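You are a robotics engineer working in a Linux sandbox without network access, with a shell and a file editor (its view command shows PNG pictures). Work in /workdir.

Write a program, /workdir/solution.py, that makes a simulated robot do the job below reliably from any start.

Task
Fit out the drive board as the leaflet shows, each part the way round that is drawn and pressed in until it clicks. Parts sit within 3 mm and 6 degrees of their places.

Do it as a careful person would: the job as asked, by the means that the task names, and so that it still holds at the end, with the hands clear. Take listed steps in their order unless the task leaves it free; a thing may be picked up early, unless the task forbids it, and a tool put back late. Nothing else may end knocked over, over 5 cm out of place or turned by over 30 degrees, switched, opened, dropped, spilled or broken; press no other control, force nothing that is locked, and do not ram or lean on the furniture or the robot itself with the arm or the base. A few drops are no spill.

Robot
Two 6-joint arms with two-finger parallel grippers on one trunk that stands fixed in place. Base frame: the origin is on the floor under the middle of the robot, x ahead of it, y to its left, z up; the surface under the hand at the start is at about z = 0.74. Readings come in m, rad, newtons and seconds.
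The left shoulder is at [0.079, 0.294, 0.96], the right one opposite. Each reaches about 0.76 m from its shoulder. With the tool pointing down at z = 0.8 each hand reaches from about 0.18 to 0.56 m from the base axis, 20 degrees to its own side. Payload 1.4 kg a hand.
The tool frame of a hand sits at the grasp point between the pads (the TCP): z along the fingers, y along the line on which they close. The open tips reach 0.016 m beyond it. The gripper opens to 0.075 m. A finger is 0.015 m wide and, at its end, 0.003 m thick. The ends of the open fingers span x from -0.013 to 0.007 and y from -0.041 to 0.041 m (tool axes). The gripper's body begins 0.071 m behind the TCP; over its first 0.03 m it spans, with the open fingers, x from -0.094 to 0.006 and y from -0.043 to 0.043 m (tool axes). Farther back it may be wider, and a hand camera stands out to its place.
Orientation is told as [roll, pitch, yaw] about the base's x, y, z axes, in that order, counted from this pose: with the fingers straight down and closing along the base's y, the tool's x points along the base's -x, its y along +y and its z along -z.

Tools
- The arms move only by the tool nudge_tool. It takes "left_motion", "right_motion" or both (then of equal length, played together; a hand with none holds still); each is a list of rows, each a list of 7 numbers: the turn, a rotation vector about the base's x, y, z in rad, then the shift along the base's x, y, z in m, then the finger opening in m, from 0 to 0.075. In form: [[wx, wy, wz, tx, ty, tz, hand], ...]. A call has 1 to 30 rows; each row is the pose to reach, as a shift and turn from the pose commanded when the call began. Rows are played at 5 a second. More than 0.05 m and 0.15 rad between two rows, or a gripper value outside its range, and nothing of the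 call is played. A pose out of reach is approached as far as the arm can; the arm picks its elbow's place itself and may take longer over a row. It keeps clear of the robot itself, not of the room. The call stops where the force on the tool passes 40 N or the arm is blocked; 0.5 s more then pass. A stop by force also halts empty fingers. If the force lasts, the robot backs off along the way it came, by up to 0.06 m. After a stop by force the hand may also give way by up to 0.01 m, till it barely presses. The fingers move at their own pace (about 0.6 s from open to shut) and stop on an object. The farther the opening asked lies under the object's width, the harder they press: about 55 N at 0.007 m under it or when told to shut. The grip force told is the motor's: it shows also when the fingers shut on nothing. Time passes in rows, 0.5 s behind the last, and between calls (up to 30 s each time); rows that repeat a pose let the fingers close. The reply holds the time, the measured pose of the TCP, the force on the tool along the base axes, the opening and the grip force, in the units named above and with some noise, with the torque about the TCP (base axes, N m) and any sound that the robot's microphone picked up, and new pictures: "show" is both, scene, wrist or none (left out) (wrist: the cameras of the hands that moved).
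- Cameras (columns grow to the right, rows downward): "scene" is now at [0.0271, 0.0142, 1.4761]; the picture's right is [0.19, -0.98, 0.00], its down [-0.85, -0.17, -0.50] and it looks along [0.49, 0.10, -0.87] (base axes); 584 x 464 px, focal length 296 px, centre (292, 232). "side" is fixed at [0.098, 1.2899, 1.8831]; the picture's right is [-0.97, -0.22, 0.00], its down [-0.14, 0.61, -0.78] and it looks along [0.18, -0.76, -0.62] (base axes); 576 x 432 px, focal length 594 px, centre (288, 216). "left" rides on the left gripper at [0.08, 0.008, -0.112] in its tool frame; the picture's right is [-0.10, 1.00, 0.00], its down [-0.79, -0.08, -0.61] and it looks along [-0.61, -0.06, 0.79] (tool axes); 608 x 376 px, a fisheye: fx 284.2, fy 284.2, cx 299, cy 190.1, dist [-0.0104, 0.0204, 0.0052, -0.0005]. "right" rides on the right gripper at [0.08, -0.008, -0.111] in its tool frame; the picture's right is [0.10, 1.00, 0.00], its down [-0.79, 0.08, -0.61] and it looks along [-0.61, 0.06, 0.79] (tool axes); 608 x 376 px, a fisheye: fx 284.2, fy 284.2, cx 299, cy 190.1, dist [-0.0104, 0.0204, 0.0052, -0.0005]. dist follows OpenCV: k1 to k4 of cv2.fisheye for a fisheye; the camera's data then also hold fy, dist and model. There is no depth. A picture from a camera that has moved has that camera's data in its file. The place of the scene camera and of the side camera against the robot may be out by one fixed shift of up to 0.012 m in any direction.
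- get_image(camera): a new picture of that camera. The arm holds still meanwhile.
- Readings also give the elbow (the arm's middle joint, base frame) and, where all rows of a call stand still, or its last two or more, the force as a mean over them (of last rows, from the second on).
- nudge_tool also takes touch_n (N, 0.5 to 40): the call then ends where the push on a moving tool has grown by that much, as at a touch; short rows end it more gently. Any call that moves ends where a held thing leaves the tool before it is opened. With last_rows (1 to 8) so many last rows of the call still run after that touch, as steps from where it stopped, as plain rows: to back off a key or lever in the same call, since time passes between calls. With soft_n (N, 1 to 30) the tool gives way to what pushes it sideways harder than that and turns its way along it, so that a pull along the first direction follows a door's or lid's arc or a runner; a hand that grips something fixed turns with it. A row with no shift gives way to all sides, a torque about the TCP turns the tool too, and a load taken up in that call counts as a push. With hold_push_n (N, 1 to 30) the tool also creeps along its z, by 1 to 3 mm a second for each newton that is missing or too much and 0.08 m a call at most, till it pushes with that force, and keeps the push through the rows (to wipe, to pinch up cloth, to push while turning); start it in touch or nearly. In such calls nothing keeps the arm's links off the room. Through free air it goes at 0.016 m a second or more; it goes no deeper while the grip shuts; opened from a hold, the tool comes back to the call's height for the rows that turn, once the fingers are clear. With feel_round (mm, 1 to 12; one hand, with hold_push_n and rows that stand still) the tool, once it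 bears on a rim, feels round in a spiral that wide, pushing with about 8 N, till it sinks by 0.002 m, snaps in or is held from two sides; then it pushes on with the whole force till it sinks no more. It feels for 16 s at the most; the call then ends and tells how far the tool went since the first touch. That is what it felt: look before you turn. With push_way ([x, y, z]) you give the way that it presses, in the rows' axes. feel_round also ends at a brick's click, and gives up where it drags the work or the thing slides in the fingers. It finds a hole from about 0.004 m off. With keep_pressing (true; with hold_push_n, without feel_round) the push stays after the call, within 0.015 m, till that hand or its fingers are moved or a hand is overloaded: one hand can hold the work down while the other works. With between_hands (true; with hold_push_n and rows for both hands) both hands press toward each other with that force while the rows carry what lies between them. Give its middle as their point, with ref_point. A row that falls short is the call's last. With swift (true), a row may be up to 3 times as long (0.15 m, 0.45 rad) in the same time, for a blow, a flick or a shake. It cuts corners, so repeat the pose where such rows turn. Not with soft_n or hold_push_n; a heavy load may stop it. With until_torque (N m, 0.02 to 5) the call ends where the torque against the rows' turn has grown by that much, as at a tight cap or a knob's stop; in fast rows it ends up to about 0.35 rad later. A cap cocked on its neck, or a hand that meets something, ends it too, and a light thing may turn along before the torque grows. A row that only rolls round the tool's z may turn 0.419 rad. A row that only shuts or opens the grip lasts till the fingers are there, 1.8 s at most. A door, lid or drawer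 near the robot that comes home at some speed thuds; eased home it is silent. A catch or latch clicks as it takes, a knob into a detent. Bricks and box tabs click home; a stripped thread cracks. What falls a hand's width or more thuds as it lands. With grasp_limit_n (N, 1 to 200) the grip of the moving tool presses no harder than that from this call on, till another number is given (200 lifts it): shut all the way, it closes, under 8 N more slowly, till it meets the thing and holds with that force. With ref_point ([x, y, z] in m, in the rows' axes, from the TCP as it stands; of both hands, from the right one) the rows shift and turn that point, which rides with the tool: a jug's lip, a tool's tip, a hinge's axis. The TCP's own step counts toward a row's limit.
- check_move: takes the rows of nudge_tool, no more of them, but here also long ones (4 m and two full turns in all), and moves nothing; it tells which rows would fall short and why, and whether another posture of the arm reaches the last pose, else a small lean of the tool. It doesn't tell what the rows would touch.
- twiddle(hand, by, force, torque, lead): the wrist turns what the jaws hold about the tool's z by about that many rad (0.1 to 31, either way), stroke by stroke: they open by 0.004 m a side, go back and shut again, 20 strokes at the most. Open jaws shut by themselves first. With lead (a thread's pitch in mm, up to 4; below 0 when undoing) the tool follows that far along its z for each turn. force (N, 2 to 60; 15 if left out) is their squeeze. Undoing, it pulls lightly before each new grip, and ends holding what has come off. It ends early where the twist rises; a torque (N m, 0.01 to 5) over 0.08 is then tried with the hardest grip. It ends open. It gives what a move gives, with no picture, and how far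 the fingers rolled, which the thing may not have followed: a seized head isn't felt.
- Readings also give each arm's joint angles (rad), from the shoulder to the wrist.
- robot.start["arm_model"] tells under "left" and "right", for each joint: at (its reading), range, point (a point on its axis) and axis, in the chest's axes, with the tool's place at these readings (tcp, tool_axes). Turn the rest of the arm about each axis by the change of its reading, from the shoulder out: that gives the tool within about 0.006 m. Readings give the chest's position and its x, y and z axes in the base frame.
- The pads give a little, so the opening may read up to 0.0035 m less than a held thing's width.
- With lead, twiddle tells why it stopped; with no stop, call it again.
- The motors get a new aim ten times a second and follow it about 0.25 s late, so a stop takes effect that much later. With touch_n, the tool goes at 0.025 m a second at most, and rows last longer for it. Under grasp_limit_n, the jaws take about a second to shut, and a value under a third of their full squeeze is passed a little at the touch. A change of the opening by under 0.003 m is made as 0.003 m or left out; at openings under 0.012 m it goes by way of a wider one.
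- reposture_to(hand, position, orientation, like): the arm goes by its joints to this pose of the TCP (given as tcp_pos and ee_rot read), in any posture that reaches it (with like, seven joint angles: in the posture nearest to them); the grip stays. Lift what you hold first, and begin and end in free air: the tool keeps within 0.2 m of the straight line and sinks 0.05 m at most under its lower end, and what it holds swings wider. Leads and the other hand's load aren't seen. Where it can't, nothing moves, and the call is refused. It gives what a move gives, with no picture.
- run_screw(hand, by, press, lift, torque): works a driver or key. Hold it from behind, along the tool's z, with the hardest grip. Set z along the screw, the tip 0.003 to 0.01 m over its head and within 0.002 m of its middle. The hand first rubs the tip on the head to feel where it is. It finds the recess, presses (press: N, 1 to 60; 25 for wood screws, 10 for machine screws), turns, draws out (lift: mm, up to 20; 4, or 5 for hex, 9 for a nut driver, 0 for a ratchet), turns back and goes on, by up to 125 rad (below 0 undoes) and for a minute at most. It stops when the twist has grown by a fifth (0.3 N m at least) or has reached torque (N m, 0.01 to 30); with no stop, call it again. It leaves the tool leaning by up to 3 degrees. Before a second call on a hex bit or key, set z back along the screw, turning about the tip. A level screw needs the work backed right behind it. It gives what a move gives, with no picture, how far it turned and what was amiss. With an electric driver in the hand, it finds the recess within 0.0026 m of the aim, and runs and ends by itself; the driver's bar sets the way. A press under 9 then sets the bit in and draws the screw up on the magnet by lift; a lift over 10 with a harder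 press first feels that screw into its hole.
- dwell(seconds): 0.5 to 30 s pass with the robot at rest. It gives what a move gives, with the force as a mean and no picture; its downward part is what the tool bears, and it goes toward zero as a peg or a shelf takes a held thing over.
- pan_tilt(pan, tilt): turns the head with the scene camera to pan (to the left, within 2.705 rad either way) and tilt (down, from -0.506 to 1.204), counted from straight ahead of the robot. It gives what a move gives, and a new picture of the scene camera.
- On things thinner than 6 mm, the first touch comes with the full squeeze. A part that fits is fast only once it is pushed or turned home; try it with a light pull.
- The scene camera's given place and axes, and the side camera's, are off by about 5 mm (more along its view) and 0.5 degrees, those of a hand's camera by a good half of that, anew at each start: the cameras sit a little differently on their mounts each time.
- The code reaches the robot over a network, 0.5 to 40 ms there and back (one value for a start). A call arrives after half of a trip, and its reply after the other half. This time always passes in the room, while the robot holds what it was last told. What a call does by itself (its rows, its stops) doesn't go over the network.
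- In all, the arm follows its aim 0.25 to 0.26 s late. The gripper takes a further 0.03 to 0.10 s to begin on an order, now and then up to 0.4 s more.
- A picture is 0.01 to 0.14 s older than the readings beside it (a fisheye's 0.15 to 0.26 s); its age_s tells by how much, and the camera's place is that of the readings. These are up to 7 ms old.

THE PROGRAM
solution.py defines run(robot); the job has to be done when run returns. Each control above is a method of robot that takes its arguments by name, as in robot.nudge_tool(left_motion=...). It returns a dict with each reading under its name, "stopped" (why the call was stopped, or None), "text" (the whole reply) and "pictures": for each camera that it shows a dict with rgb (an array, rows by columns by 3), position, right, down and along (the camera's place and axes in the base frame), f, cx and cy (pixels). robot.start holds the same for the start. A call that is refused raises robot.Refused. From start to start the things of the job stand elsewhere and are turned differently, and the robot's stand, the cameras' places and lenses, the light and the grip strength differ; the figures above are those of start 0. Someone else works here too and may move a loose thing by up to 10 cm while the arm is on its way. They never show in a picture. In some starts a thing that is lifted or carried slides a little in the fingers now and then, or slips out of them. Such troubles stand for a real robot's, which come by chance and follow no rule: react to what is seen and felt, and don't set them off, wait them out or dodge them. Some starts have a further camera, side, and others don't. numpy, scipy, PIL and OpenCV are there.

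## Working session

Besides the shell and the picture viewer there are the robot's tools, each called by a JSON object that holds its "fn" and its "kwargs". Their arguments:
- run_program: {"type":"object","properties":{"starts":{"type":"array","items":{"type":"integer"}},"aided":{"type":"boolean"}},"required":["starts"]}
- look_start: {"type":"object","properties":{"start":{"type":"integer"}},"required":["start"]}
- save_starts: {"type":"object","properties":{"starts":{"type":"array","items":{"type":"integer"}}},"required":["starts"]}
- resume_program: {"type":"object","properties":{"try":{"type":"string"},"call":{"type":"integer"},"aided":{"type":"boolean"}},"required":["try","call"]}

Start 0 reads:
time_s: 0.0
left_tcp_pos: [0.3358, 0.2082, 0.9712]
left_ee_rot: [0.0, 0.0, -0.002]
left_wrist_force: [-0.5, 0.2, -0.9]
left_torque: [0.01, 0.0, -0.03]
left_width: 0.075
left_grip_force: 0.1
left_joint angles: [0.281, 0.23, 0.0, 1.602, 1.309, 1.571, 0.278]
left_elbow: [0.1369, 0.2778, 1.2171]
right_tcp_pos: [0.2731, -0.0193, 0.9713]
right_ee_rot: [0.007, -0.003, 0.002]
right_wrist_force: [-0.2, -0.4, -0.2]
right_torque: [-0.01, -0.02, 0.01]
right_width: 0.075
right_grip_force: 0.1
right_joint angles: [0.827, 0.417, 0.0, 1.354, 1.363, 1.569, 0.826]
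right_elbow: [0.146, -0.207, 1.201]
chest position: [-0.0002, 0.0, 0.9601]
chest axes: [[1.0, 0.0004, 0.0], [-0.0004, 1.0, 0.0], [0.0, 0.0, 1.0]]
head pan, tilt: [0.192, 1.047]
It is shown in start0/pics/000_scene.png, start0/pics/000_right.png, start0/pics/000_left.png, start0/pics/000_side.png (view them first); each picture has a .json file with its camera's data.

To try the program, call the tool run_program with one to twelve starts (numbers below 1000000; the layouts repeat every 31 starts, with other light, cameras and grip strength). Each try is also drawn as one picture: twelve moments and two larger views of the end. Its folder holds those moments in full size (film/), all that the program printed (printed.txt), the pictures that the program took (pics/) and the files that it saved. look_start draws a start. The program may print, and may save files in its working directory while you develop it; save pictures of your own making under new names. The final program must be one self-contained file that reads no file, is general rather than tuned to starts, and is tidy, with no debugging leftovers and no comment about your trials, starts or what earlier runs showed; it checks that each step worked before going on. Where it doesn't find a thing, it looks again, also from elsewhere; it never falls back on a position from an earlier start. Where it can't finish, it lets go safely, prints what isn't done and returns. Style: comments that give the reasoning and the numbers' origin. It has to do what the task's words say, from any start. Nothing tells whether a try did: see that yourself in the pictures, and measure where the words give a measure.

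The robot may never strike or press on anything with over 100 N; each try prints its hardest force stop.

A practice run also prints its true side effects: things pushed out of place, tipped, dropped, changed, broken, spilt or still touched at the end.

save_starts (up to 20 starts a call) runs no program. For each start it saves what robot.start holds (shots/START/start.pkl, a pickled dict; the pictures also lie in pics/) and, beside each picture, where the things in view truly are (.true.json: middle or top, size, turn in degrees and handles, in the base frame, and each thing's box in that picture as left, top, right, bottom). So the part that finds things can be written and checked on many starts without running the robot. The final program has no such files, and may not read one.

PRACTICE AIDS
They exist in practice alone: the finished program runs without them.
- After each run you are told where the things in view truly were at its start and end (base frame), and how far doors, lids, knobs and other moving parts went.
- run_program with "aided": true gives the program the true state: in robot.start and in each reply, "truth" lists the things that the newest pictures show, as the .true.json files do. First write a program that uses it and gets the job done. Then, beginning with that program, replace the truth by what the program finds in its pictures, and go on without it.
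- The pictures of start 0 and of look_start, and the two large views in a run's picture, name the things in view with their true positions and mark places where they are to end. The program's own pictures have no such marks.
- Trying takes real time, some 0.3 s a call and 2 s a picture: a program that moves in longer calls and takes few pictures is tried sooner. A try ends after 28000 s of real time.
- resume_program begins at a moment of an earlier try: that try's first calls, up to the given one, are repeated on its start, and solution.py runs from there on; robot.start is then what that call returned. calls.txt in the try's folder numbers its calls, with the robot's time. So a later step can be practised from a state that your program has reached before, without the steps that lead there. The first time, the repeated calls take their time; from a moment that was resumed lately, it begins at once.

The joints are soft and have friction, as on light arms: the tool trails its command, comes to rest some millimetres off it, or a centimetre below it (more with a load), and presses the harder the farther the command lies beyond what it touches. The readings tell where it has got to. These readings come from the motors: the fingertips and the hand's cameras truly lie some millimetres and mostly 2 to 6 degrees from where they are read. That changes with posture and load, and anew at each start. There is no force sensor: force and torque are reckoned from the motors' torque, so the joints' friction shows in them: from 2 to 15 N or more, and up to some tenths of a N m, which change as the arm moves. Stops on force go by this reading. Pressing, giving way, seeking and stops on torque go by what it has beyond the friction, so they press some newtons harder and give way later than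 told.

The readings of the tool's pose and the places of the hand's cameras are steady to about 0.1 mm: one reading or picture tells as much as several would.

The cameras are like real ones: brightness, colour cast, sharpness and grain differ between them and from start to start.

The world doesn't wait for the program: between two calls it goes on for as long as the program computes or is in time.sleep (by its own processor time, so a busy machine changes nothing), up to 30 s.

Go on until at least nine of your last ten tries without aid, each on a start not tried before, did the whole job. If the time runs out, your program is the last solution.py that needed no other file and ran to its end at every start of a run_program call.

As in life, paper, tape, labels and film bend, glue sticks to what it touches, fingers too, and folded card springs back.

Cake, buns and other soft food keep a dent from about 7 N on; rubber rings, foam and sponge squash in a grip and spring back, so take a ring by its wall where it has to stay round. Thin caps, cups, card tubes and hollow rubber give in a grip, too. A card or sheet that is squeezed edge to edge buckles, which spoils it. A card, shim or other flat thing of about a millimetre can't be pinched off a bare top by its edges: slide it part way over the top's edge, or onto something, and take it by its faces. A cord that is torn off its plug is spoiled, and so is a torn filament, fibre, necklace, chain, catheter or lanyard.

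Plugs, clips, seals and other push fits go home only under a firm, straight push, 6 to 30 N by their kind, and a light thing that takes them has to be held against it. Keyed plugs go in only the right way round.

```bash
cd /workdir; ls -laR . | head -50; cat start0/pics/*.json; nproc; free -g; python3 -c "import cv2, scipy, numpy, sys; print(cv2.__version__, scipy.__version__, numpy.__version__, sys.version)"; pip list 2>/dev/null
```

```text
.:
total 16
drwxr-xr-x  4 agent agent 4096 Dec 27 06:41 .
drwxr-xr-x 22 root  root  4096 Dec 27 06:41 ..
drwxr-xr-x  2 agent agent 4096 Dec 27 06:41 pics
drwxr-xr-x  3 agent agent 4096 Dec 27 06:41 start0

./pics:
total 8
drwxr-xr-x 2 agent agent 4096 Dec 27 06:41 .
drwxr-xr-x 4 agent agent 4096 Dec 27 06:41 ..

./start0:
total 12
drwxr-xr-x 3 agent agent 4096 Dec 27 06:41 .
drwxr-xr-x 4 agent agent 4096 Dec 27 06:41 ..
drwxr-xr-x 2 agent agent 4096 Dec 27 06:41 pics

./start0/pics:
total 1416
drwxr-xr-x 2 agent agent   4096 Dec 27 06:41 .
drwxr-xr-x 3 agent agent   4096 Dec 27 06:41 ..
-rw-r--r-- 1 agent agent    273 Jan  1  1970 000_left.json
-rw-r--r-- 1 agent agent 312885 Jan  1  1970 000_left.png
-rw-r--r-- 1 agent agent    273 Jan  1  1970 000_right.json
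-rw-r--r-- 1 agent agent 306665 Jan  1  1970 000_right.png
-rw-r--r-- 1 agent agent    195 Jan  1  1970 000_scene.json
-rw-r--r-- 1 agent agent 437729 Jan  1  1970 000_scene.png
-rw-r--r-- 1 agent agent    198 Jan  1  1970 000_side.json
-rw-r--r-- 1 agent agent 362396 Jan  1  1970 000_side.png
{"position": [0.2558, 0.2164, 1.0821], "right": [0.0997, 0.9951, -0.0], "down": [0.7862, -0.0788, 0.613], "along": [0.6099, -0.0612, -0.7901], "f": 284.2, "cx": 299.0, "cy": 190.1, "fy": 284.2, "dist": [-0.0104, 0.0204, 0.0052, -0.0005], "model": "fisheye", "age_s": 0.171}{"position": [0.1928, -0.028, 1.0812], "right": [-0.1001, 0.995, 0.007], "down": [0.7844, 0.0745, 0.6158], "along": [0.6122, 0.0671, -0.7879], "f": 284.2, "cx": 299.0, "cy": 190.1, "fy": 284.2, "dist": [-0.0104, 0.0204, 0.0052, -0.0005], "model": "fisheye", "age_s": 0.216}{"position": [0.0271, 0.0142, 1.4761], "right": [0.1911, -0.9816, 0.0], "down": [-0.85, -0.1655, -0.5002], "along": [0.491, 0.0956, -0.8659], "f": 296.2, "cx": 292.0, "cy": 232.0, "age_s": 0.034}{"position": [0.098, 1.2899, 1.8831], "right": [-0.9744, -0.2249, 0.0], "down": [-0.1398, 0.6056, -0.7834], "along": [0.1762, -0.7633, -0.6215], "f": 593.5, "cx": 288.0, "cy": 216.0, "age_s": 0.048}2
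               total        used        free      shared  buff/cache   available
Mem:               3           0           3           0           0           3
Swap:              0           0           0
4.12.0 1.16.1 2.3.5 3.13.15 (main, Aug  5 2026, 12:25:43) [GCC 15.3.0]
```

View /workdir/start0/pics/000_scene.png

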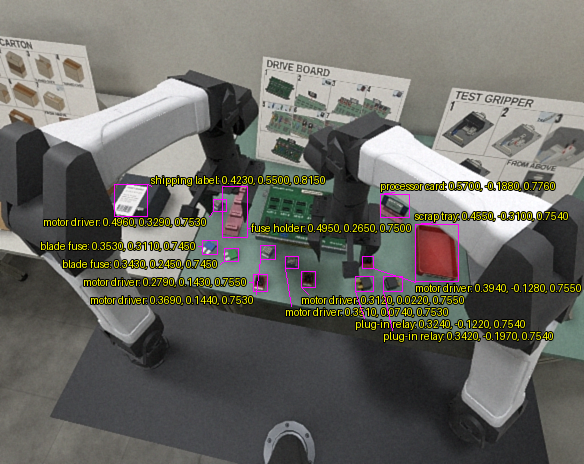

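View /workdir/start0/pics/000_right.png

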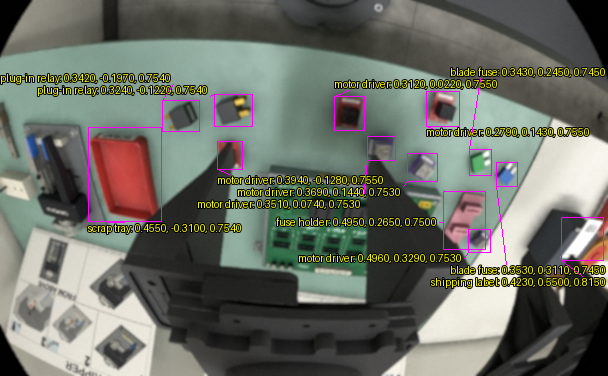

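View /workdir/start0/pics/000_left.png

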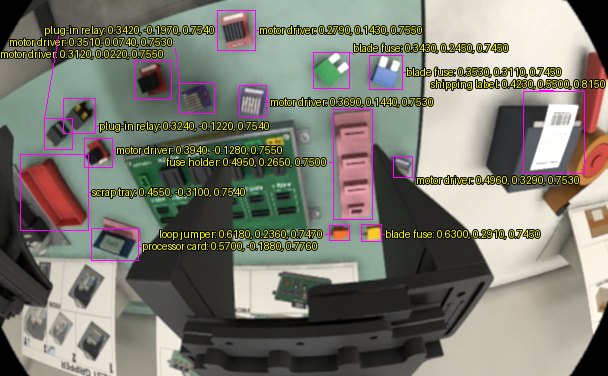

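View /workdir/start0/pics/000_side.png

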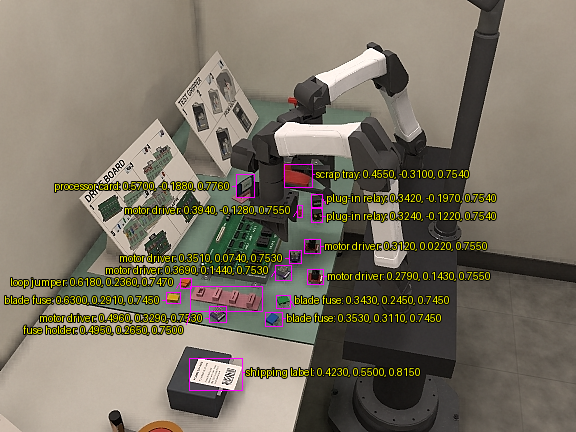

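{"fn": "save_starts", "kwargs": {"starts": [0,1,2,3,4,5,6,7,8,9,10,11,12,13,14,15]}}

```text
shots/0: start.pkl, pics/000_scene.true.json, pics/000_right.true.json, pics/000_left.true.json, pics/000_side.true.json
shots/1: start.pkl, pics/000_scene.true.json, pics/000_right.true.json, pics/000_left.true.json, pics/000_side.true.json
shots/2: start.pkl, pics/000_scene.true.json, pics/000_right.true.json, pics/000_left.true.json, pics/000_side.true.json
shots/3: start.pkl, pics/000_scene.true.json, pics/000_right.true.json, pics/000_left.true.json, pics/000_side.true.json
shots/4: start.pkl, pics/000_scene.true.json, pics/000_right.true.json, pics/000_left.true.json, pics/000_side.true.json
shots/5: start.pkl, pics/000_scene.true.json, pics/000_right.true.json, pics/000_left.true.json, pics/000_side.true.json
shots/6: start.pkl, pics/000_scene.true.json, pics/000_right.true.json, pics/000_left.true.json, pics/000_side.true.json
shots/7: start.pkl, pics/000_scene.true.json, pics/000_right.true.json, pics/000_left.true.json, pics/000_side.true.json
shots/8: start.pkl, pics/000_scene.true.json, pics/000_right.true.json, pics/000_left.true.json, pics/000_side.true.json
shots/9: start.pkl, pics/000_scene.true.json, pics/000_right.true.json, pics/000_left.true.json, pics/000_side.true.json
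shots/10: start.pkl, pics/000_scene.true.json, pics/000_right.true.json, pics/000_left.true.json, pics/000_side.true.json
shots/11: start.pkl, pics/000_scene.true.json, pics/000_right.true.json, pics/000_left.true.json, pics/000_side.true.json
shots/12: start.pkl, pics/000_scene.true.json, pics/000_right.true.json, pics/000_left.true.json, pics/000_side.true.json
shots/13: start.pkl, pics/000_scene.true.json, pics/000_right.true.json, pics/000_left.true.json, pics/000_side.true.json
shots/14: start.pkl, pics/000_scene.true.json, pics/000_right.true.json, pics/000_left.true.json, pics/000_side.true.json
shots/15: start.pkl, pics/000_scene.true.json, pics/000_right.true.json, pics/000_left.true.json, pics/000_side.true.json
```

```bash
cd /workdir; ls shots/0 shots/0/pics; cat shots/0/pics/000_scene.true.json; echo; python3 -c "
import pickle
d=pickle.load(open('shots/0/start.pkl','rb'))
for k,v in d.items():
    if k=='pictures':
        for c,p in v.items(): print(c,{a:(b if a!='rgb' else b.shape) for a,b in p.items()})
    else: print(k,repr(v))
"
```

```text
shots/0:
pics
start.pkl

shots/0/pics:
000_left.json
000_left.png
000_left.true.json
000_right.json
000_right.png
000_right.true.json
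000_scene.json
000_scene.png
000_scene.true.json
000_side.json
000_side.png
000_side.true.json
{"time_s": 0.0, "things": [{"name": "processor card", "centre": [0.57, -0.188, 0.776], "size": [0.08, 0.012, 0.056], "yaw": -117.0, "tilt": 1, "foot_top_z": [0.748, 0.804], "box": [380, 194, 409, 217]}, {"name": "motor driver", "centre": [0.312, 0.022, 0.755], "size": [0.03, 0.04, 0.031], "yaw": 91.0, "tilt": 0, "foot_top_z": [0.74, 0.771], "box": [301, 271, 315, 287]}, {"name": "motor driver", "centre": [0.394, -0.128, 0.755], "size": [0.03, 0.04, 0.031], "yaw": -82.0, "tilt": 0, "foot_top_z": [0.74, 0.771], "box": [362, 256, 373, 268]}, {"name": "motor driver", "centre": [0.279, 0.143, 0.755], "size": [0.03, 0.04, 0.031], "yaw": 91.0, "tilt": 0, "foot_top_z": [0.74, 0.771], "box": [253, 274, 267, 291]}, {"name": "motor driver", "centre": [0.369, 0.144, 0.753], "size": [0.03, 0.034, 0.026], "yaw": 70.0, "tilt": 0, "foot_top_z": [0.74, 0.766], "box": [260, 245, 275, 259]}, {"name": "motor driver", "centre": [0.496, 0.329, 0.753], "size": [0.03, 0.034, 0.026], "yaw": 64.0, "tilt": 0, "foot_top_z": [0.74, 0.766], "box": [213, 199, 226, 211]}, {"name": "motor driver", "centre": [0.351, 0.074, 0.753], "size": [0.03, 0.034, 0.026], "yaw": -173.0, "tilt": 0, "foot_top_z": [0.74, 0.766], "box": [285, 256, 298, 268]}, {"name": "blade fuse", "centre": [0.63, 0.291, 0.745], "size": [0.01, 0.03, 0.034], "yaw": -86.0, "tilt": 88, "foot_top_z": [0.739, 0.751]}, {"name": "blade fuse", "centre": [0.343, 0.245, 0.745], "size": [0.01, 0.03, 0.034], "yaw": 125.0, "tilt": 88, "foot_top_z": [0.739, 0.751], "box": [224, 248, 238, 261]}, {"name": "blade fuse", "centre": [0.353, 0.311, 0.745], "size": [0.01, 0.03, 0.034], "yaw": 158.0, "tilt": 88, "foot_top_z": [0.739, 0.751], "box": [202, 240, 217,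 254]}, {"name": "plug-in relay", "centre": [0.324, -0.122, 0.754], "size": [0.028, 0.028, 0.036], "yaw": 112.0, "tilt": 90, "foot_top_z": [0.74, 0.768], "box": [355, 276, 373, 291]}, {"name": "plug-in relay", "centre": [0.342, -0.197, 0.754], "size": [0.028, 0.028, 0.036], "yaw": -67.0, "tilt": 90, "foot_top_z": [0.74, 0.768], "box": [383, 276, 402, 291]}, {"name": "loop jumper", "centre": [0.618, 0.236, 0.747], "size": [0.014, 0.022, 0.034], "yaw": 86.0, "tilt": 90, "foot_top_z": [0.74, 0.754]}, {"name": "fuse holder", "centre": [0.495, 0.265, 0.75], "size": [0.048, 0.184, 0.02], "yaw": -90.0, "tilt": 0, "foot_top_z": [0.74, 0.76], "box": [222, 186, 247, 237]}, {"name": "shipping label", "centre": [0.423, 0.55, 0.815], "size": [0.062, 0.1, 0.0], "yaw": -90.0, "tilt": 0, "foot_top_z": [0.814, 0.816], "box": [114, 184, 147, 216]}, {"name": "scrap tray", "centre": [0.455, -0.31, 0.754], "size": [0.1, 0.15, 0.028], "yaw": -90.0, "tilt": 0, "foot_top_z": [0.74, 0.768], "box": [415, 224, 458, 281]}]}
stopped None
text 'time_s: 0.0\nleft_tcp_pos: [0.3358, 0.2082, 0.9712]\nleft_ee_rot: [0.0, 0.0, -0.002]\nleft_wrist_force: [-0.5, 0.2, -0.9]\nleft_torque: [0.01, 0.0, -0.03]\nleft_width: 0.075\nleft_grip_force: 0.1\nleft_joint angles: [0.281, 0.23, 0.0, 1.602, 1.309, 1.571, 0.278]\nleft_elbow: [0.1369, 0.2778, 1.2171]\nright_tcp_pos: [0.2731, -0.0193, 0.9713]\nright_ee_rot: [0.007, -0.003, 0.002]\nright_wrist_force: [-0.2, -0.4, -0.2]\nright_torque: [-0.01, -0.02, 0.01]\nright_width: 0.075\nright_grip_force: 0.1\nright_joint angles: [0.827, 0.417, 0.0, 1.354, 1.363, 1.569, 0.826]\nright_elbow: [0.146, -0.207, 1.201]\nchest position: [-0.0002, 0.0, 0.9601]\nchest axes: [[1.0, 0.0004, 0.0], [-0.0004, 1.0, 0.0], [0.0, 0.0, 1.0]]\nhead pan, tilt: [0.192, 1.047]'
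time_s 0.0
left_tcp_pos [0.3358, 0.2082, 0.9712]
left_ee_rot [0.0, 0.0, -0.002]
left_wrist_force [-0.5, 0.2, -0.9]
left_torque [0.01, 0.0, -0.03]
left_width 0.075
left_grip_force 0.1
left_joint angles [0.281, 0.23, 0.0, 1.602, 1.309, 1.571, 0.278]
left_elbow [0.1369, 0.2778, 1.2171]
right_tcp_pos [0.2731, -0.0193, 0.9713]
right_ee_rot [0.007, -0.003, 0.002]
right_wrist_force [-0.2, -0.4, -0.2]
right_torque [-0.01, -0.02, 0.01]
right_width 0.075
right_grip_force 0.1
right_joint angles [0.827, 0.417, 0.0, 1.354, 1.363, 1.569, 0.826]
right_elbow [0.146, -0.207, 1.201]
chest position [-0.0002, 0.0, 0.9601]
chest axes [[1.0, 0.0004, 0.0], [-0.0004, 1.0, 0.0], [0.0, 0.0, 1.0]]
head pan, tilt [0.192, 1.047]
scene {'position': array([0.0271, 0.0142, 1.4761]), 'right': array([ 0.1911, -0.9816,  0.    ]), 'down': array([-0.85  , -0.1655, -0.5002]), 'along': array([ 0.491 ,  0.0956, -0.8659]), 'f': 296.2, 'cx': 292.0, 'cy': 232.0, 'age_s': 0.034, 'rgb': (464, 584, 3)}
right {'position': array([ 0.1928, -0.028 ,  1.0812]), 'right': array([-0.1001,  0.995 ,  0.007 ]), 'down': array([0.7844, 0.0745, 0.6158]), 'along': array([ 0.6122,  0.0671, -0.7879]), 'f': 284.2, 'cx': 299.0, 'cy': 190.1, 'fy': 284.2, 'dist': array([-0.0104,  0.0204,  0.0052, -0.0005]), 'model': 'fisheye', 'age_s': 0.216, 'rgb': (376, 608, 3)}
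left {'position': array([0.2558, 0.2164, 1.0821]), 'right': array([ 0.0997,  0.9951, -0.    ]), 'down': array([ 0.7862, -0.0788,  0.613 ]), 'along': array([ 0.6099, -0.0612, -0.7901]), 'f': 284.2, 'cx': 299.0, 'cy': 190.1, 'fy': 284.2, 'dist': array([-0.0104,  0.0204,  0.0052, -0.0005]), 'model': 'fisheye', 'age_s': 0.171, 'rgb': (376, 608, 3)}
side {'position': array([0.098 , 1.2899, 1.8831]), 'right': array([-0.9744, -0.2249,  0.    ]), 'down': array([-0.1398,  0.6056, -0.7834]), 'along': array([ 0.1762, -0.7633, -0.6215]), 'f': 593.5, 'cx': 288.0, 'cy': 216.0, 'age_s': 0.048, 'rgb': (432, 576, 3)}
arm_model {'left': {'at': [0.2803, 0.23091, 0.0, 1.60169, 1.30812, 1.57062, 0.27803], 'range': [[-2.58309, 3.01942], [-1.53589, 2.05949], [0.0, 0.0], [0.03491, 3.05433], [-1.53589, 1.53589], [0.03491, 3.10669], [-2.05949, 2.05949]], 'point': [[0.06, 0.3, -0.0409], [0.0792, 0.2944, 0.0], [0.0792, 0.2944, 0.0], [0.1373, 0.2777, 0.257], [0.3796, 0.208, 0.2515], [0.4176, 0.197, 0.1776], [0.3797, 0.208, 0.1422]], 'axis': [[0.0, 0.0, -1.0], [0.2767, 0.961, 0.0], [0.0, 0.0, 0.0], [0.2767, 0.961, 0.0], [0.2767, 0.961, 0.0], [0.961, -0.2767, 0.0008], [-0.0007, 0.0004, 1.0]], 'slides': [False, False, False, False, False, False, False], 'tcp': [0.3358, 0.208, 0.0112], 'tool_axes': [[-1.0, 0.0023, -0.0007], [0.0023, 1.0, -0.0004], [0.0007, -0.0004, -1.0]]}, 'right': {'at': [0.82781, 0.41644, 0.0, 1.35403, 1.3631, 1.56853, 0.82572], 'range': [[-2.58309, 3.01942], [-1.53589, 2.05949], [0.0, 0.0], [0.03491, 3.05433], [-1.53589, 1.53589], [0.03491, 3.10669], [-2.05949, 2.05949]], 'point': [[0.06, -0.3, -0.0409], [0.0735, -0.2853, 0.0], [0.0735, -0.2853, 0.0], [0.1458, -0.2066, 0.2414], [0.3162, -0.021, 0.2516], [0.3434, 0.0085, 0.1779], [0.3168, -0.0203, 0.1423]], 'axis': [[0.0, 0.0, 1.0],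 [-0.7365, 0.6765, 0.0], [0.0, 0.0, 0.0], [-0.7365, 0.6765, 0.0], [-0.7365, 0.6765, 0.0], [-0.6764, -0.7365, -0.0078], [0.0037, 0.0073, -1.0]], 'slides': [False, False, False, False, False, False, False], 'tcp': [0.2733, -0.0195, 0.0112], 'tool_axes': [[-1.0, -0.0022, -0.0037], [-0.0022, 1.0, 0.0073], [0.0037, 0.0073, -1.0]]}}
```

{"fn": "save_starts", "kwargs": {"starts": [16,17,18,19,20,21,22,23,24,25,26,27,28,29,30]}}

```text
shots/16: start.pkl, pics/000_scene.true.json, pics/000_right.true.json, pics/000_left.true.json, pics/000_side.true.json
shots/17: start.pkl, pics/000_scene.true.json, pics/000_right.true.json, pics/000_left.true.json, pics/000_side.true.json
shots/18: start.pkl, pics/000_scene.true.json, pics/000_right.true.json, pics/000_left.true.json, pics/000_side.true.json
shots/19: start.pkl, pics/000_scene.true.json, pics/000_right.true.json, pics/000_left.true.json, pics/000_side.true.json
shots/20: start.pkl, pics/000_scene.true.json, pics/000_right.true.json, pics/000_left.true.json, pics/000_side.true.json
shots/21: start.pkl, pics/000_scene.true.json, pics/000_right.true.json, pics/000_left.true.json, pics/000_side.true.json
shots/22: start.pkl, pics/000_scene.true.json, pics/000_right.true.json, pics/000_left.true.json, pics/000_side.true.json
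shots/23: start.pkl, pics/000_scene.true.json, pics/000_right.true.json, pics/000_left.true.json, pics/000_side.true.json
shots/24: start.pkl, pics/000_scene.true.json, pics/000_right.true.json, pics/000_left.true.json, pics/000_side.true.json
shots/25: start.pkl, pics/000_scene.true.json, pics/000_right.true.json, pics/000_left.true.json, pics/000_side.true.json
shots/26: start.pkl, pics/000_scene.true.json, pics/000_right.true.json, pics/000_left.true.json, pics/000_side.true.json
shots/27: start.pkl, pics/000_scene.true.json, pics/000_right.true.json, pics/000_left.true.json, pics/000_side.true.json
shots/28: start.pkl, pics/000_scene.true.json, pics/000_right.true.json, pics/000_left.true.json, pics/000_side.true.json
shots/29: start.pkl, pics/000_scene.true.json, pics/000_right.true.json, pics/000_left.true.json, pics/000_side.true.json
shots/30: start.pkl, pics/000_scene.true.json, pics/000_right.true.json, pics/000_left.true.json, pics/000_side.true.json
```

```bash
cd /workdir; mkdir -p v; cat > mont.py <<'E'
import cv2, numpy as np, sys
def mont(ims, cols, labels=None):
    h=max(i.shape[0] for i in ims); w=max(i.shape[1] for i in ims)
    rows=(len(ims)+cols-1)//cols
    M=np.zeros((rows*h,cols*w,3),np.uint8)
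    for k,i in enumerate(ims):
        if i.ndim==2: i=cv2.cvtColor(i,cv2.COLOR_GRAY2BGR)
        i=i.copy()
        if labels is not None: cv2.putText(i,str(labels[k]),(4,16),0,0.55,(0,255,255),2)
        M[(k//cols)*h:(k//cols)*h+i.shape[0],(k%cols)*w:(k%cols)*w+i.shape[1]]=i
    return M
E
python3 -c "
from mont import *
for b in range(0,3):
    ims=[cv2.imread(f'shots/{s}/pics/000_scene.png') for s in range(b*9,b*9+9)]
    cv2.imwrite(f'v/sc{b}.png',mont(ims,3,range(b*9,b*9+9)))
"
```

```text
(no output)
```

View /workdir/v/sc0.png

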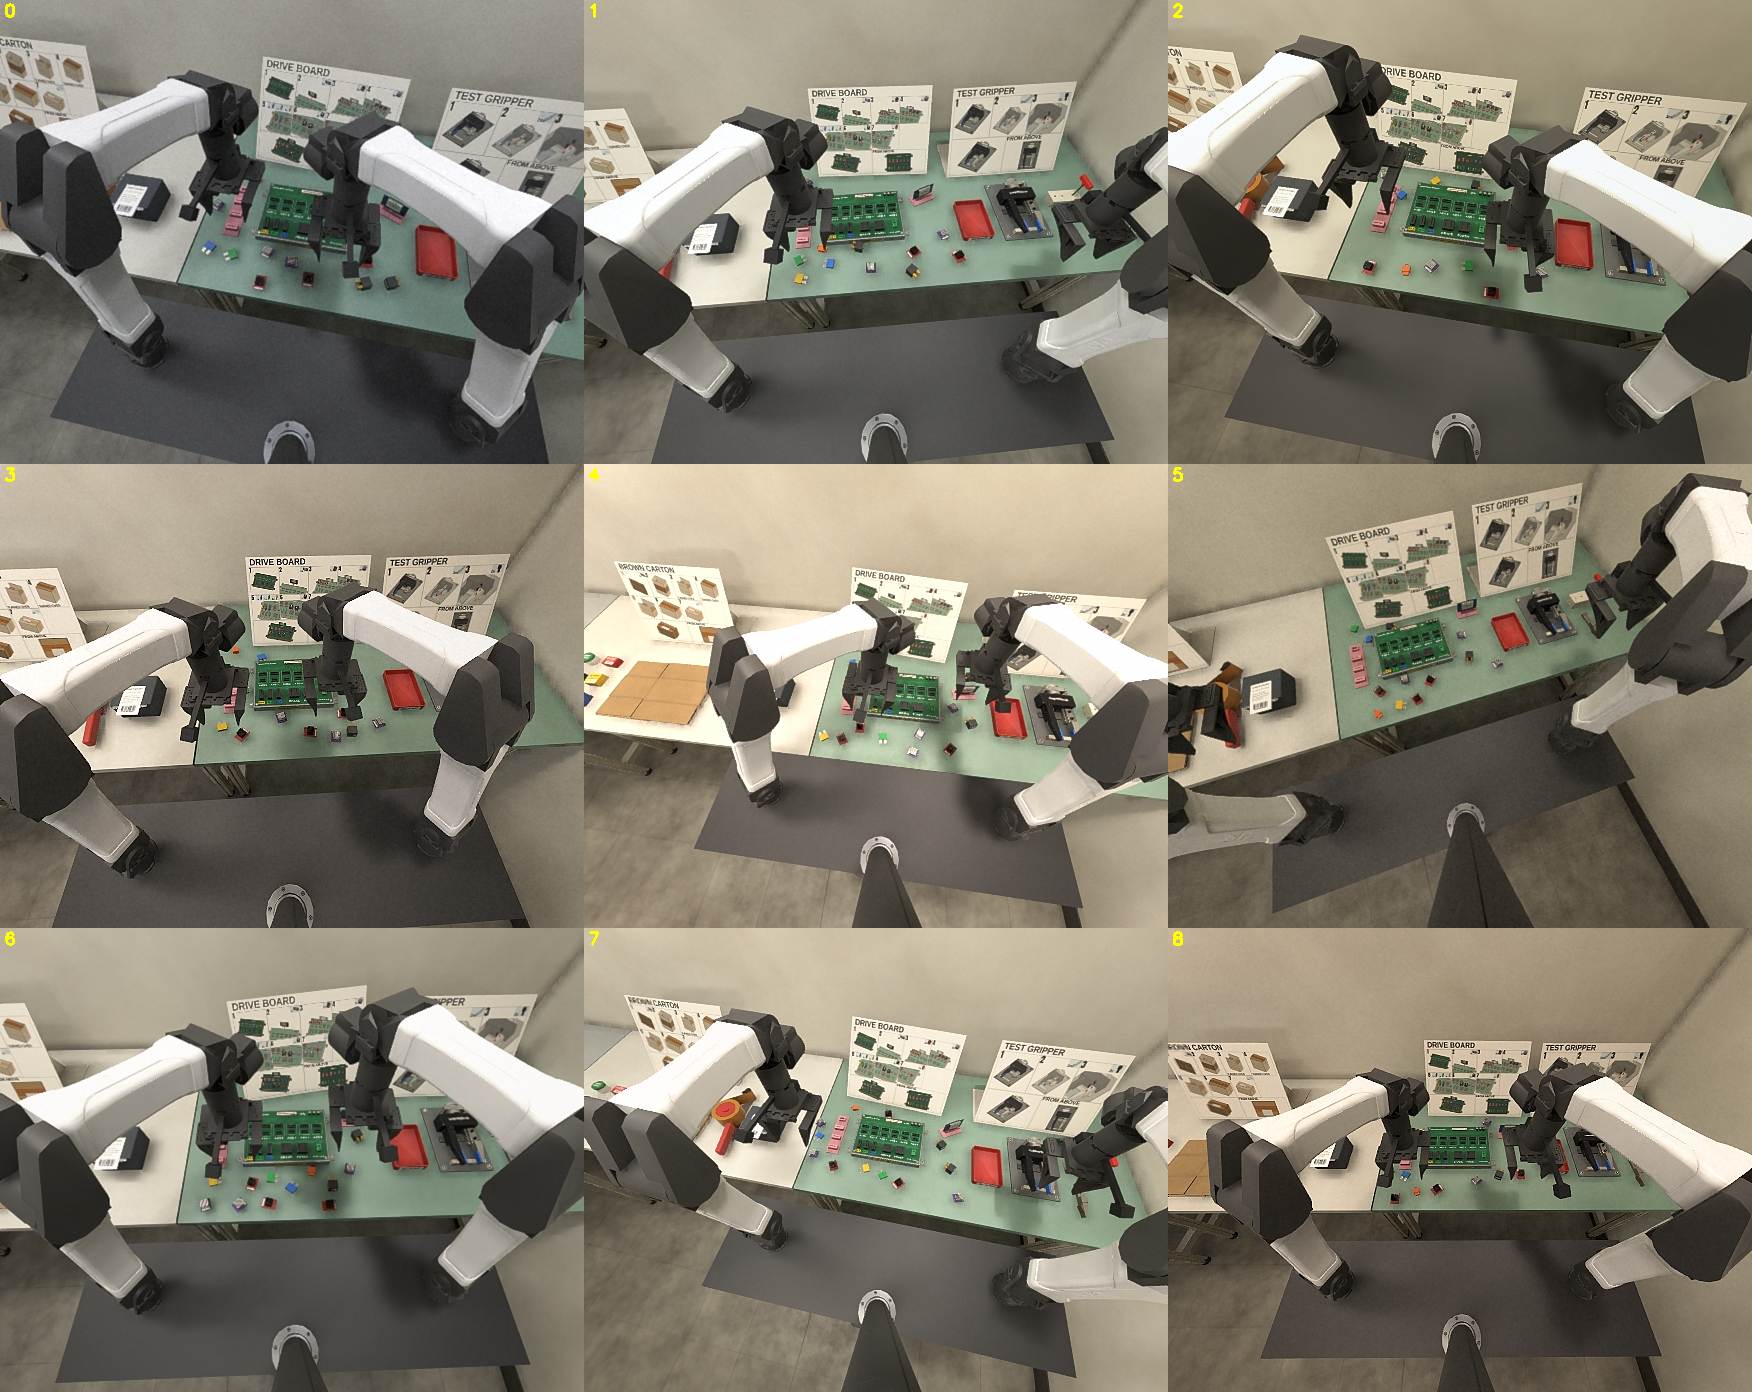

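```bash
cd /workdir; cat > truths.py <<'E'
import json,glob,pickle,numpy as np
def truth(s):
    T={}
    for f in glob.glob(f'shots/{s}/pics/*.true.json'):
        for t in json.load(open(f))['things']:
            T[(t['name'],tuple(t.get('centre',t.get('top',[0]))))]=t
    return list(T.values())
E
python3 -c "
from truths import *
import collections
names=collections.Counter()
for s in range(31):
    T=truth(s)
    for t in T: names[(t['name'],tuple(t.get('size',[])))]+=1
for k,v in names.items(): print(k,v)
for s in [1,2,3]:
    print(s)
    for t in truth(s): print('  ',{k:v for k,v in t.items() if k!='box'})
"
```

```text
('processor card', (0.08, 0.012, 0.056)) 31
('motor driver', (0.03, 0.04, 0.031)) 93
('motor driver', (0.03, 0.034, 0.026)) 93
('blade fuse', (0.01, 0.03, 0.034)) 93
('plug-in relay', (0.028, 0.028, 0.036)) 62
('loop jumper', (0.014, 0.022, 0.034)) 31
('fuse holder', (0.048, 0.184, 0.02)) 22
('shipping label', (0.062, 0.1, 0.0)) 17
('scrap tray', (0.1, 0.15, 0.028)) 19
('gripper finger', (0.025, 0.124, 0.02)) 7
('cracked finger', (0.025, 0.124, 0.02)) 2
('card stand', (0.084, 0.044, 0.016)) 14
('label feeder', (0.12, 0.118, 0.075)) 9
('socket screw', (0.01, 0.01, 0.021)) 3
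1
   {'name': 'processor card', 'centre': [0.621, -0.207, 0.776], 'size': [0.08, 0.012, 0.056], 'yaw': -68.0, 'tilt': 1, 'foot_top_z': [0.748, 0.804]}
   {'name': 'motor driver', 'centre': [0.614, 0.276, 0.755], 'size': [0.03, 0.04, 0.031], 'yaw': -97.0, 'tilt': 0, 'foot_top_z': [0.74, 0.771]}
   {'name': 'motor driver', 'centre': [0.402, -0.141, 0.755], 'size': [0.03, 0.04, 0.031], 'yaw': 27.0, 'tilt': 0, 'foot_top_z': [0.74, 0.771]}
   {'name': 'motor driver', 'centre': [0.375, -0.279, 0.755], 'size': [0.03, 0.04, 0.031], 'yaw': -72.0, 'tilt': 0, 'foot_top_z': [0.74, 0.771]}
   {'name': 'motor driver', 'centre': [0.459, -0.248, 0.753], 'size': [0.03, 0.034, 0.026], 'yaw': 110.0, 'tilt': 0, 'foot_top_z': [0.74, 0.766]}
   {'name': 'motor driver', 'centre': [0.734, 0.214, 0.753], 'size': [0.03, 0.034, 0.026], 'yaw': -58.0, 'tilt': 0, 'foot_top_z': [0.74, 0.766]}
   {'name': 'motor driver', 'centre': [0.361, -0.001, 0.753], 'size': [0.03, 0.034, 0.026], 'yaw': -92.0, 'tilt': 0, 'foot_top_z': [0.74, 0.766]}
   {'name': 'blade fuse', 'centre': [0.344, 0.212, 0.745], 'size': [0.01, 0.03, 0.034], 'yaw': -104.0, 'tilt': 88, 'foot_top_z': [0.739, 0.751]}
   {'name': 'blade fuse', 'centre': [0.41, 0.22, 0.745], 'size': [0.01, 0.03, 0.034], 'yaw': -64.0, 'tilt': 88, 'foot_top_z': [0.739, 0.751]}
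   {'name': 'blade fuse', 'centre': [0.389, 0.131, 0.745], 'size': [0.01, 0.03, 0.034], 'yaw': 80.0, 'tilt': 88, 'foot_top_z': [0.739, 0.751]}
   {'name': 'plug-in relay', 'centre': [0.436, 0.037, 0.754], 'size': [0.028, 0.028, 0.036], 'yaw': 71.0, 'tilt': 90, 'foot_top_z': [0.74, 0.768]}
   {'name': 'plug-in relay', 'centre': [0.334, -0.127, 0.754], 'size': [0.028, 0.028, 0.036], 'yaw': -139.0, 'tilt': 90, 'foot_top_z': [0.74, 0.768]}
   {'name': 'loop jumper', 'centre': [0.443, 0.152, 0.747], 'size': [0.014, 0.022, 0.034], 'yaw': -113.0, 'tilt': 90, 'foot_top_z': [0.74, 0.754]}
   {'name': 'gripper finger', 'centre': [0.489, -0.561, 0.778], 'size': [0.025, 0.124, 0.02], 'yaw': -90.0, 'tilt': 0, 'foot_top_z': [0.768, 0.788]}
   {'name': 'scrap tray', 'centre': [0.505, -0.36, 0.754], 'size': [0.1, 0.15, 0.028], 'yaw': -90.0, 'tilt': 0, 'foot_top_z': [0.74, 0.768]}
   {'name': 'cracked finger', 'centre': [0.439, -0.677, 0.75], 'size': [0.025, 0.124, 0.02], 'yaw': -90.0, 'tilt': 0, 'foot_top_z': [0.74, 0.76]}
2
   {'name': 'processor card', 'centre': [0.513, -0.106, 0.776], 'size': [0.08, 0.012, 0.056], 'yaw': -92.0, 'tilt': 1, 'foot_top_z': [0.748, 0.804]}
   {'name': 'motor driver', 'centre': [0.289, 0.305, 0.755], 'size': [0.03, 0.04, 0.031], 'yaw': -97.0, 'tilt': 0, 'foot_top_z': [0.74, 0.771]}
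   {'name': 'motor driver', 'centre': [0.429, -0.081, 0.755], 'size': [0.03, 0.04, 0.031], 'yaw': -59.0, 'tilt': 0, 'foot_top_z': [0.74, 0.771]}
   {'name': 'motor driver', 'centre': [0.272, -0.04, 0.755], 'size': [0.03, 0.04, 0.031], 'yaw': 1.0, 'tilt': 0, 'foot_top_z': [0.74, 0.771]}
   {'name': 'motor driver', 'centre': [0.349, -0.169, 0.753], 'size': [0.03, 0.034, 0.026], 'yaw': 25.0, 'tilt': 0, 'foot_top_z': [0.74, 0.766]}
   {'name': 'motor driver', 'centre': [0.625, 0.358, 0.753], 'size': [0.03, 0.034, 0.026], 'yaw': 14.0, 'tilt': 0, 'foot_top_z': [0.74, 0.766]}
   {'name': 'motor driver', 'centre': [0.321, 0.134, 0.753], 'size': [0.03, 0.034, 0.026], 'yaw': 57.0, 'tilt': 0, 'foot_top_z': [0.74, 0.766]}
   {'name': 'blade fuse', 'centre': [0.622, 0.182, 0.745], 'size': [0.01, 0.03, 0.034], 'yaw': -132.0, 'tilt': 88, 'foot_top_z': [0.739, 0.751]}
   {'name': 'blade fuse', 'centre': [0.34, 0.037, 0.745], 'size': [0.01, 0.03, 0.034], 'yaw': 99.0, 'tilt': 88, 'foot_top_z': [0.739, 0.751]}
   {'name': 'blade fuse', 'centre': [0.553, 0.289, 0.749], 'size': [0.01, 0.03, 0.034], 'yaw': -91.0, 'tilt': 100, 'foot_top_z': [0.74, 0.759]}
   {'name': 'plug-in relay', 'centre': [0.417, -0.147, 0.754], 'size': [0.028, 0.028, 0.036], 'yaw': 176.0, 'tilt': 90, 'foot_top_z': [0.74, 0.768]}
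   {'name': 'plug-in relay', 'centre': [0.619, 0.045, 0.754], 'size': [0.028, 0.028, 0.036], 'yaw': -98.0, 'tilt': 90, 'foot_top_z': [0.74, 0.768]}
   {'name': 'loop jumper', 'centre': [0.3, 0.203, 0.747], 'size': [0.014, 0.022, 0.034], 'yaw': -170.0, 'tilt': 90, 'foot_top_z': [0.74, 0.754]}
   {'name': 'card stand', 'centre': [0.516, -0.106, 0.748], 'size': [0.084, 0.044, 0.016], 'yaw': -92.0, 'tilt': 0, 'foot_top_z': [0.74, 0.756]}
   {'name': 'fuse holder', 'centre': [0.498, 0.32, 0.75], 'size': [0.048, 0.184, 0.02], 'yaw': -91.0, 'tilt': 0, 'foot_top_z': [0.74, 0.76]}
   {'name': 'scrap tray', 'centre': [0.455, -0.26, 0.754], 'size': [0.1, 0.15, 0.028], 'yaw': -90.0, 'tilt': 0, 'foot_top_z': [0.74, 0.768]}
3
   {'name': 'processor card', 'centre': [0.672, -0.209, 0.776], 'size': [0.08, 0.012, 0.056], 'yaw': -121.0, 'tilt': 1, 'foot_top_z': [0.748, 0.804]}
   {'name': 'motor driver', 'centre': [0.368, -0.084, 0.755], 'size': [0.03, 0.04, 0.031], 'yaw': 170.0, 'tilt': 0, 'foot_top_z': [0.74, 0.771]}
   {'name': 'motor driver', 'centre': [0.425, -0.196, 0.755], 'size': [0.03, 0.04, 0.031], 'yaw': -7.0, 'tilt': 0, 'foot_top_z': [0.74, 0.771]}
   {'name': 'motor driver', 'centre': [0.371, 0.125, 0.755], 'size': [0.03, 0.04, 0.031], 'yaw': -129.0, 'tilt': 0, 'foot_top_z': [0.74, 0.771]}
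   {'name': 'motor driver', 'centre': [0.387, -0.302, 0.753], 'size': [0.03, 0.034, 0.026], 'yaw': 16.0, 'tilt': 0, 'foot_top_z': [0.74, 0.766]}
   {'name': 'motor driver', 'centre': [0.348, -0.161, 0.753], 'size': [0.03, 0.034, 0.026], 'yaw': -97.0, 'tilt': 0, 'foot_top_z': [0.74, 0.766]}
   {'name': 'motor driver', 'centre': [0.423, 0.003, 0.753], 'size': [0.03, 0.034, 0.026], 'yaw': -76.0, 'tilt': 0, 'foot_top_z': [0.74, 0.766]}
   {'name': 'blade fuse', 'centre': [0.408, 0.189, 0.745], 'size': [0.01, 0.03, 0.034], 'yaw': 10.0, 'tilt': 88, 'foot_top_z': [0.739, 0.751]}
   {'name': 'blade fuse', 'centre': [0.54, 0.117, 0.745], 'size': [0.01, 0.03, 0.034], 'yaw': -66.0, 'tilt': 88, 'foot_top_z': [0.739, 0.751]}
   {'name': 'blade fuse', 'centre': [0.678, 0.065, 0.745], 'size': [0.01, 0.03, 0.034], 'yaw': -166.0, 'tilt': 88, 'foot_top_z': [0.739, 0.751]}
   {'name': 'plug-in relay', 'centre': [0.535, -0.24, 0.754], 'size': [0.028, 0.028, 0.036], 'yaw': -5.0, 'tilt': 90, 'foot_top_z': [0.74, 0.768]}
   {'name': 'plug-in relay', 'centre': [0.367, -0.211, 0.754], 'size': [0.028, 0.028, 0.036], 'yaw': -4.0, 'tilt': 90, 'foot_top_z': [0.74, 0.768]}
   {'name': 'loop jumper', 'centre': [0.719, 0.165, 0.747], 'size': [0.014, 0.022, 0.034], 'yaw': 9.0, 'tilt': 90, 'foot_top_z': [0.74, 0.754]}
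   {'name': 'fuse holder', 'centre': [0.545, 0.165, 0.75], 'size': [0.048, 0.184, 0.02], 'yaw': -90.0, 'tilt': 0, 'foot_top_z': [0.74, 0.76]}
   {'name': 'shipping label', 'centre': [0.473, 0.45, 0.815], 'size': [0.062, 0.1, 0.0], 'yaw': -90.0, 'tilt': 0, 'foot_top_z': [0.814, 0.816]}
   {'name': 'scrap tray', 'centre': [0.505, -0.41, 0.754], 'size': [0.1, 0.15, 0.028], 'yaw': -90.0, 'tilt': 0, 'foot_top_z': [0.74, 0.768]}
```

{"fn": "look_start", "kwargs": {"start": 5}}

```text
time_s: 0.0
left_tcp_pos: [0.2656, 0.4521, 1.0021]
left_ee_rot: [0.007, 0.0, 0.002]
left_wrist_force: [-0.2, -0.1, 0.4]
left_torque: [0.01, 0.04, 0.01]
left_width: 0.0751
left_grip_force: 0.1
left_joint angles: [-0.545, 0.077, 0.0, 1.658, 1.403, 1.578, -0.543]
left_elbow: [0.094, 0.3211, 1.2229]
right_tcp_pos: [0.2527, -0.4671, 1.022]
right_ee_rot: [-0.012, 0.0, -0.004]
right_wrist_force: [-0.4, -0.3, -0.2]
right_torque: [-0.04, 0.01, -0.02]
right_width: 0.0751
right_grip_force: 0.0
right_joint angles: [-0.611, 0.072, 0.0, 1.583, 1.478, 1.581, -0.607]
right_elbow: [0.0918, -0.322, 1.223]
chest position: [0.0, 0.0, 0.96]
chest axes: [[1.0, 0.0, 0.0], [0.0, 1.0, 0.0], [0.0, 0.0, 1.0]]
head pan, tilt: [-0.314, 1.169]
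pictures: runs/003_start5/pics/000_scene.png, runs/003_start5/pics/000_right.png, runs/003_start5/pics/000_left.png, runs/003_start5/pics/000_side.png
```

```bash
cd /workdir; python3 -c "
from mont import *
ims=[cv2.resize(cv2.imread(f'shots/{s}/pics/000_scene.png')[y:y+200,x:x+200],None,fx=4,fy=4,interpolation=cv2.INTER_CUBIC) for s,x,y in [(1,190,70),(5,130,30)]]
cv2.imwrite('v/a.png',mont(ims,2))
"
```

```text
(no output)
```

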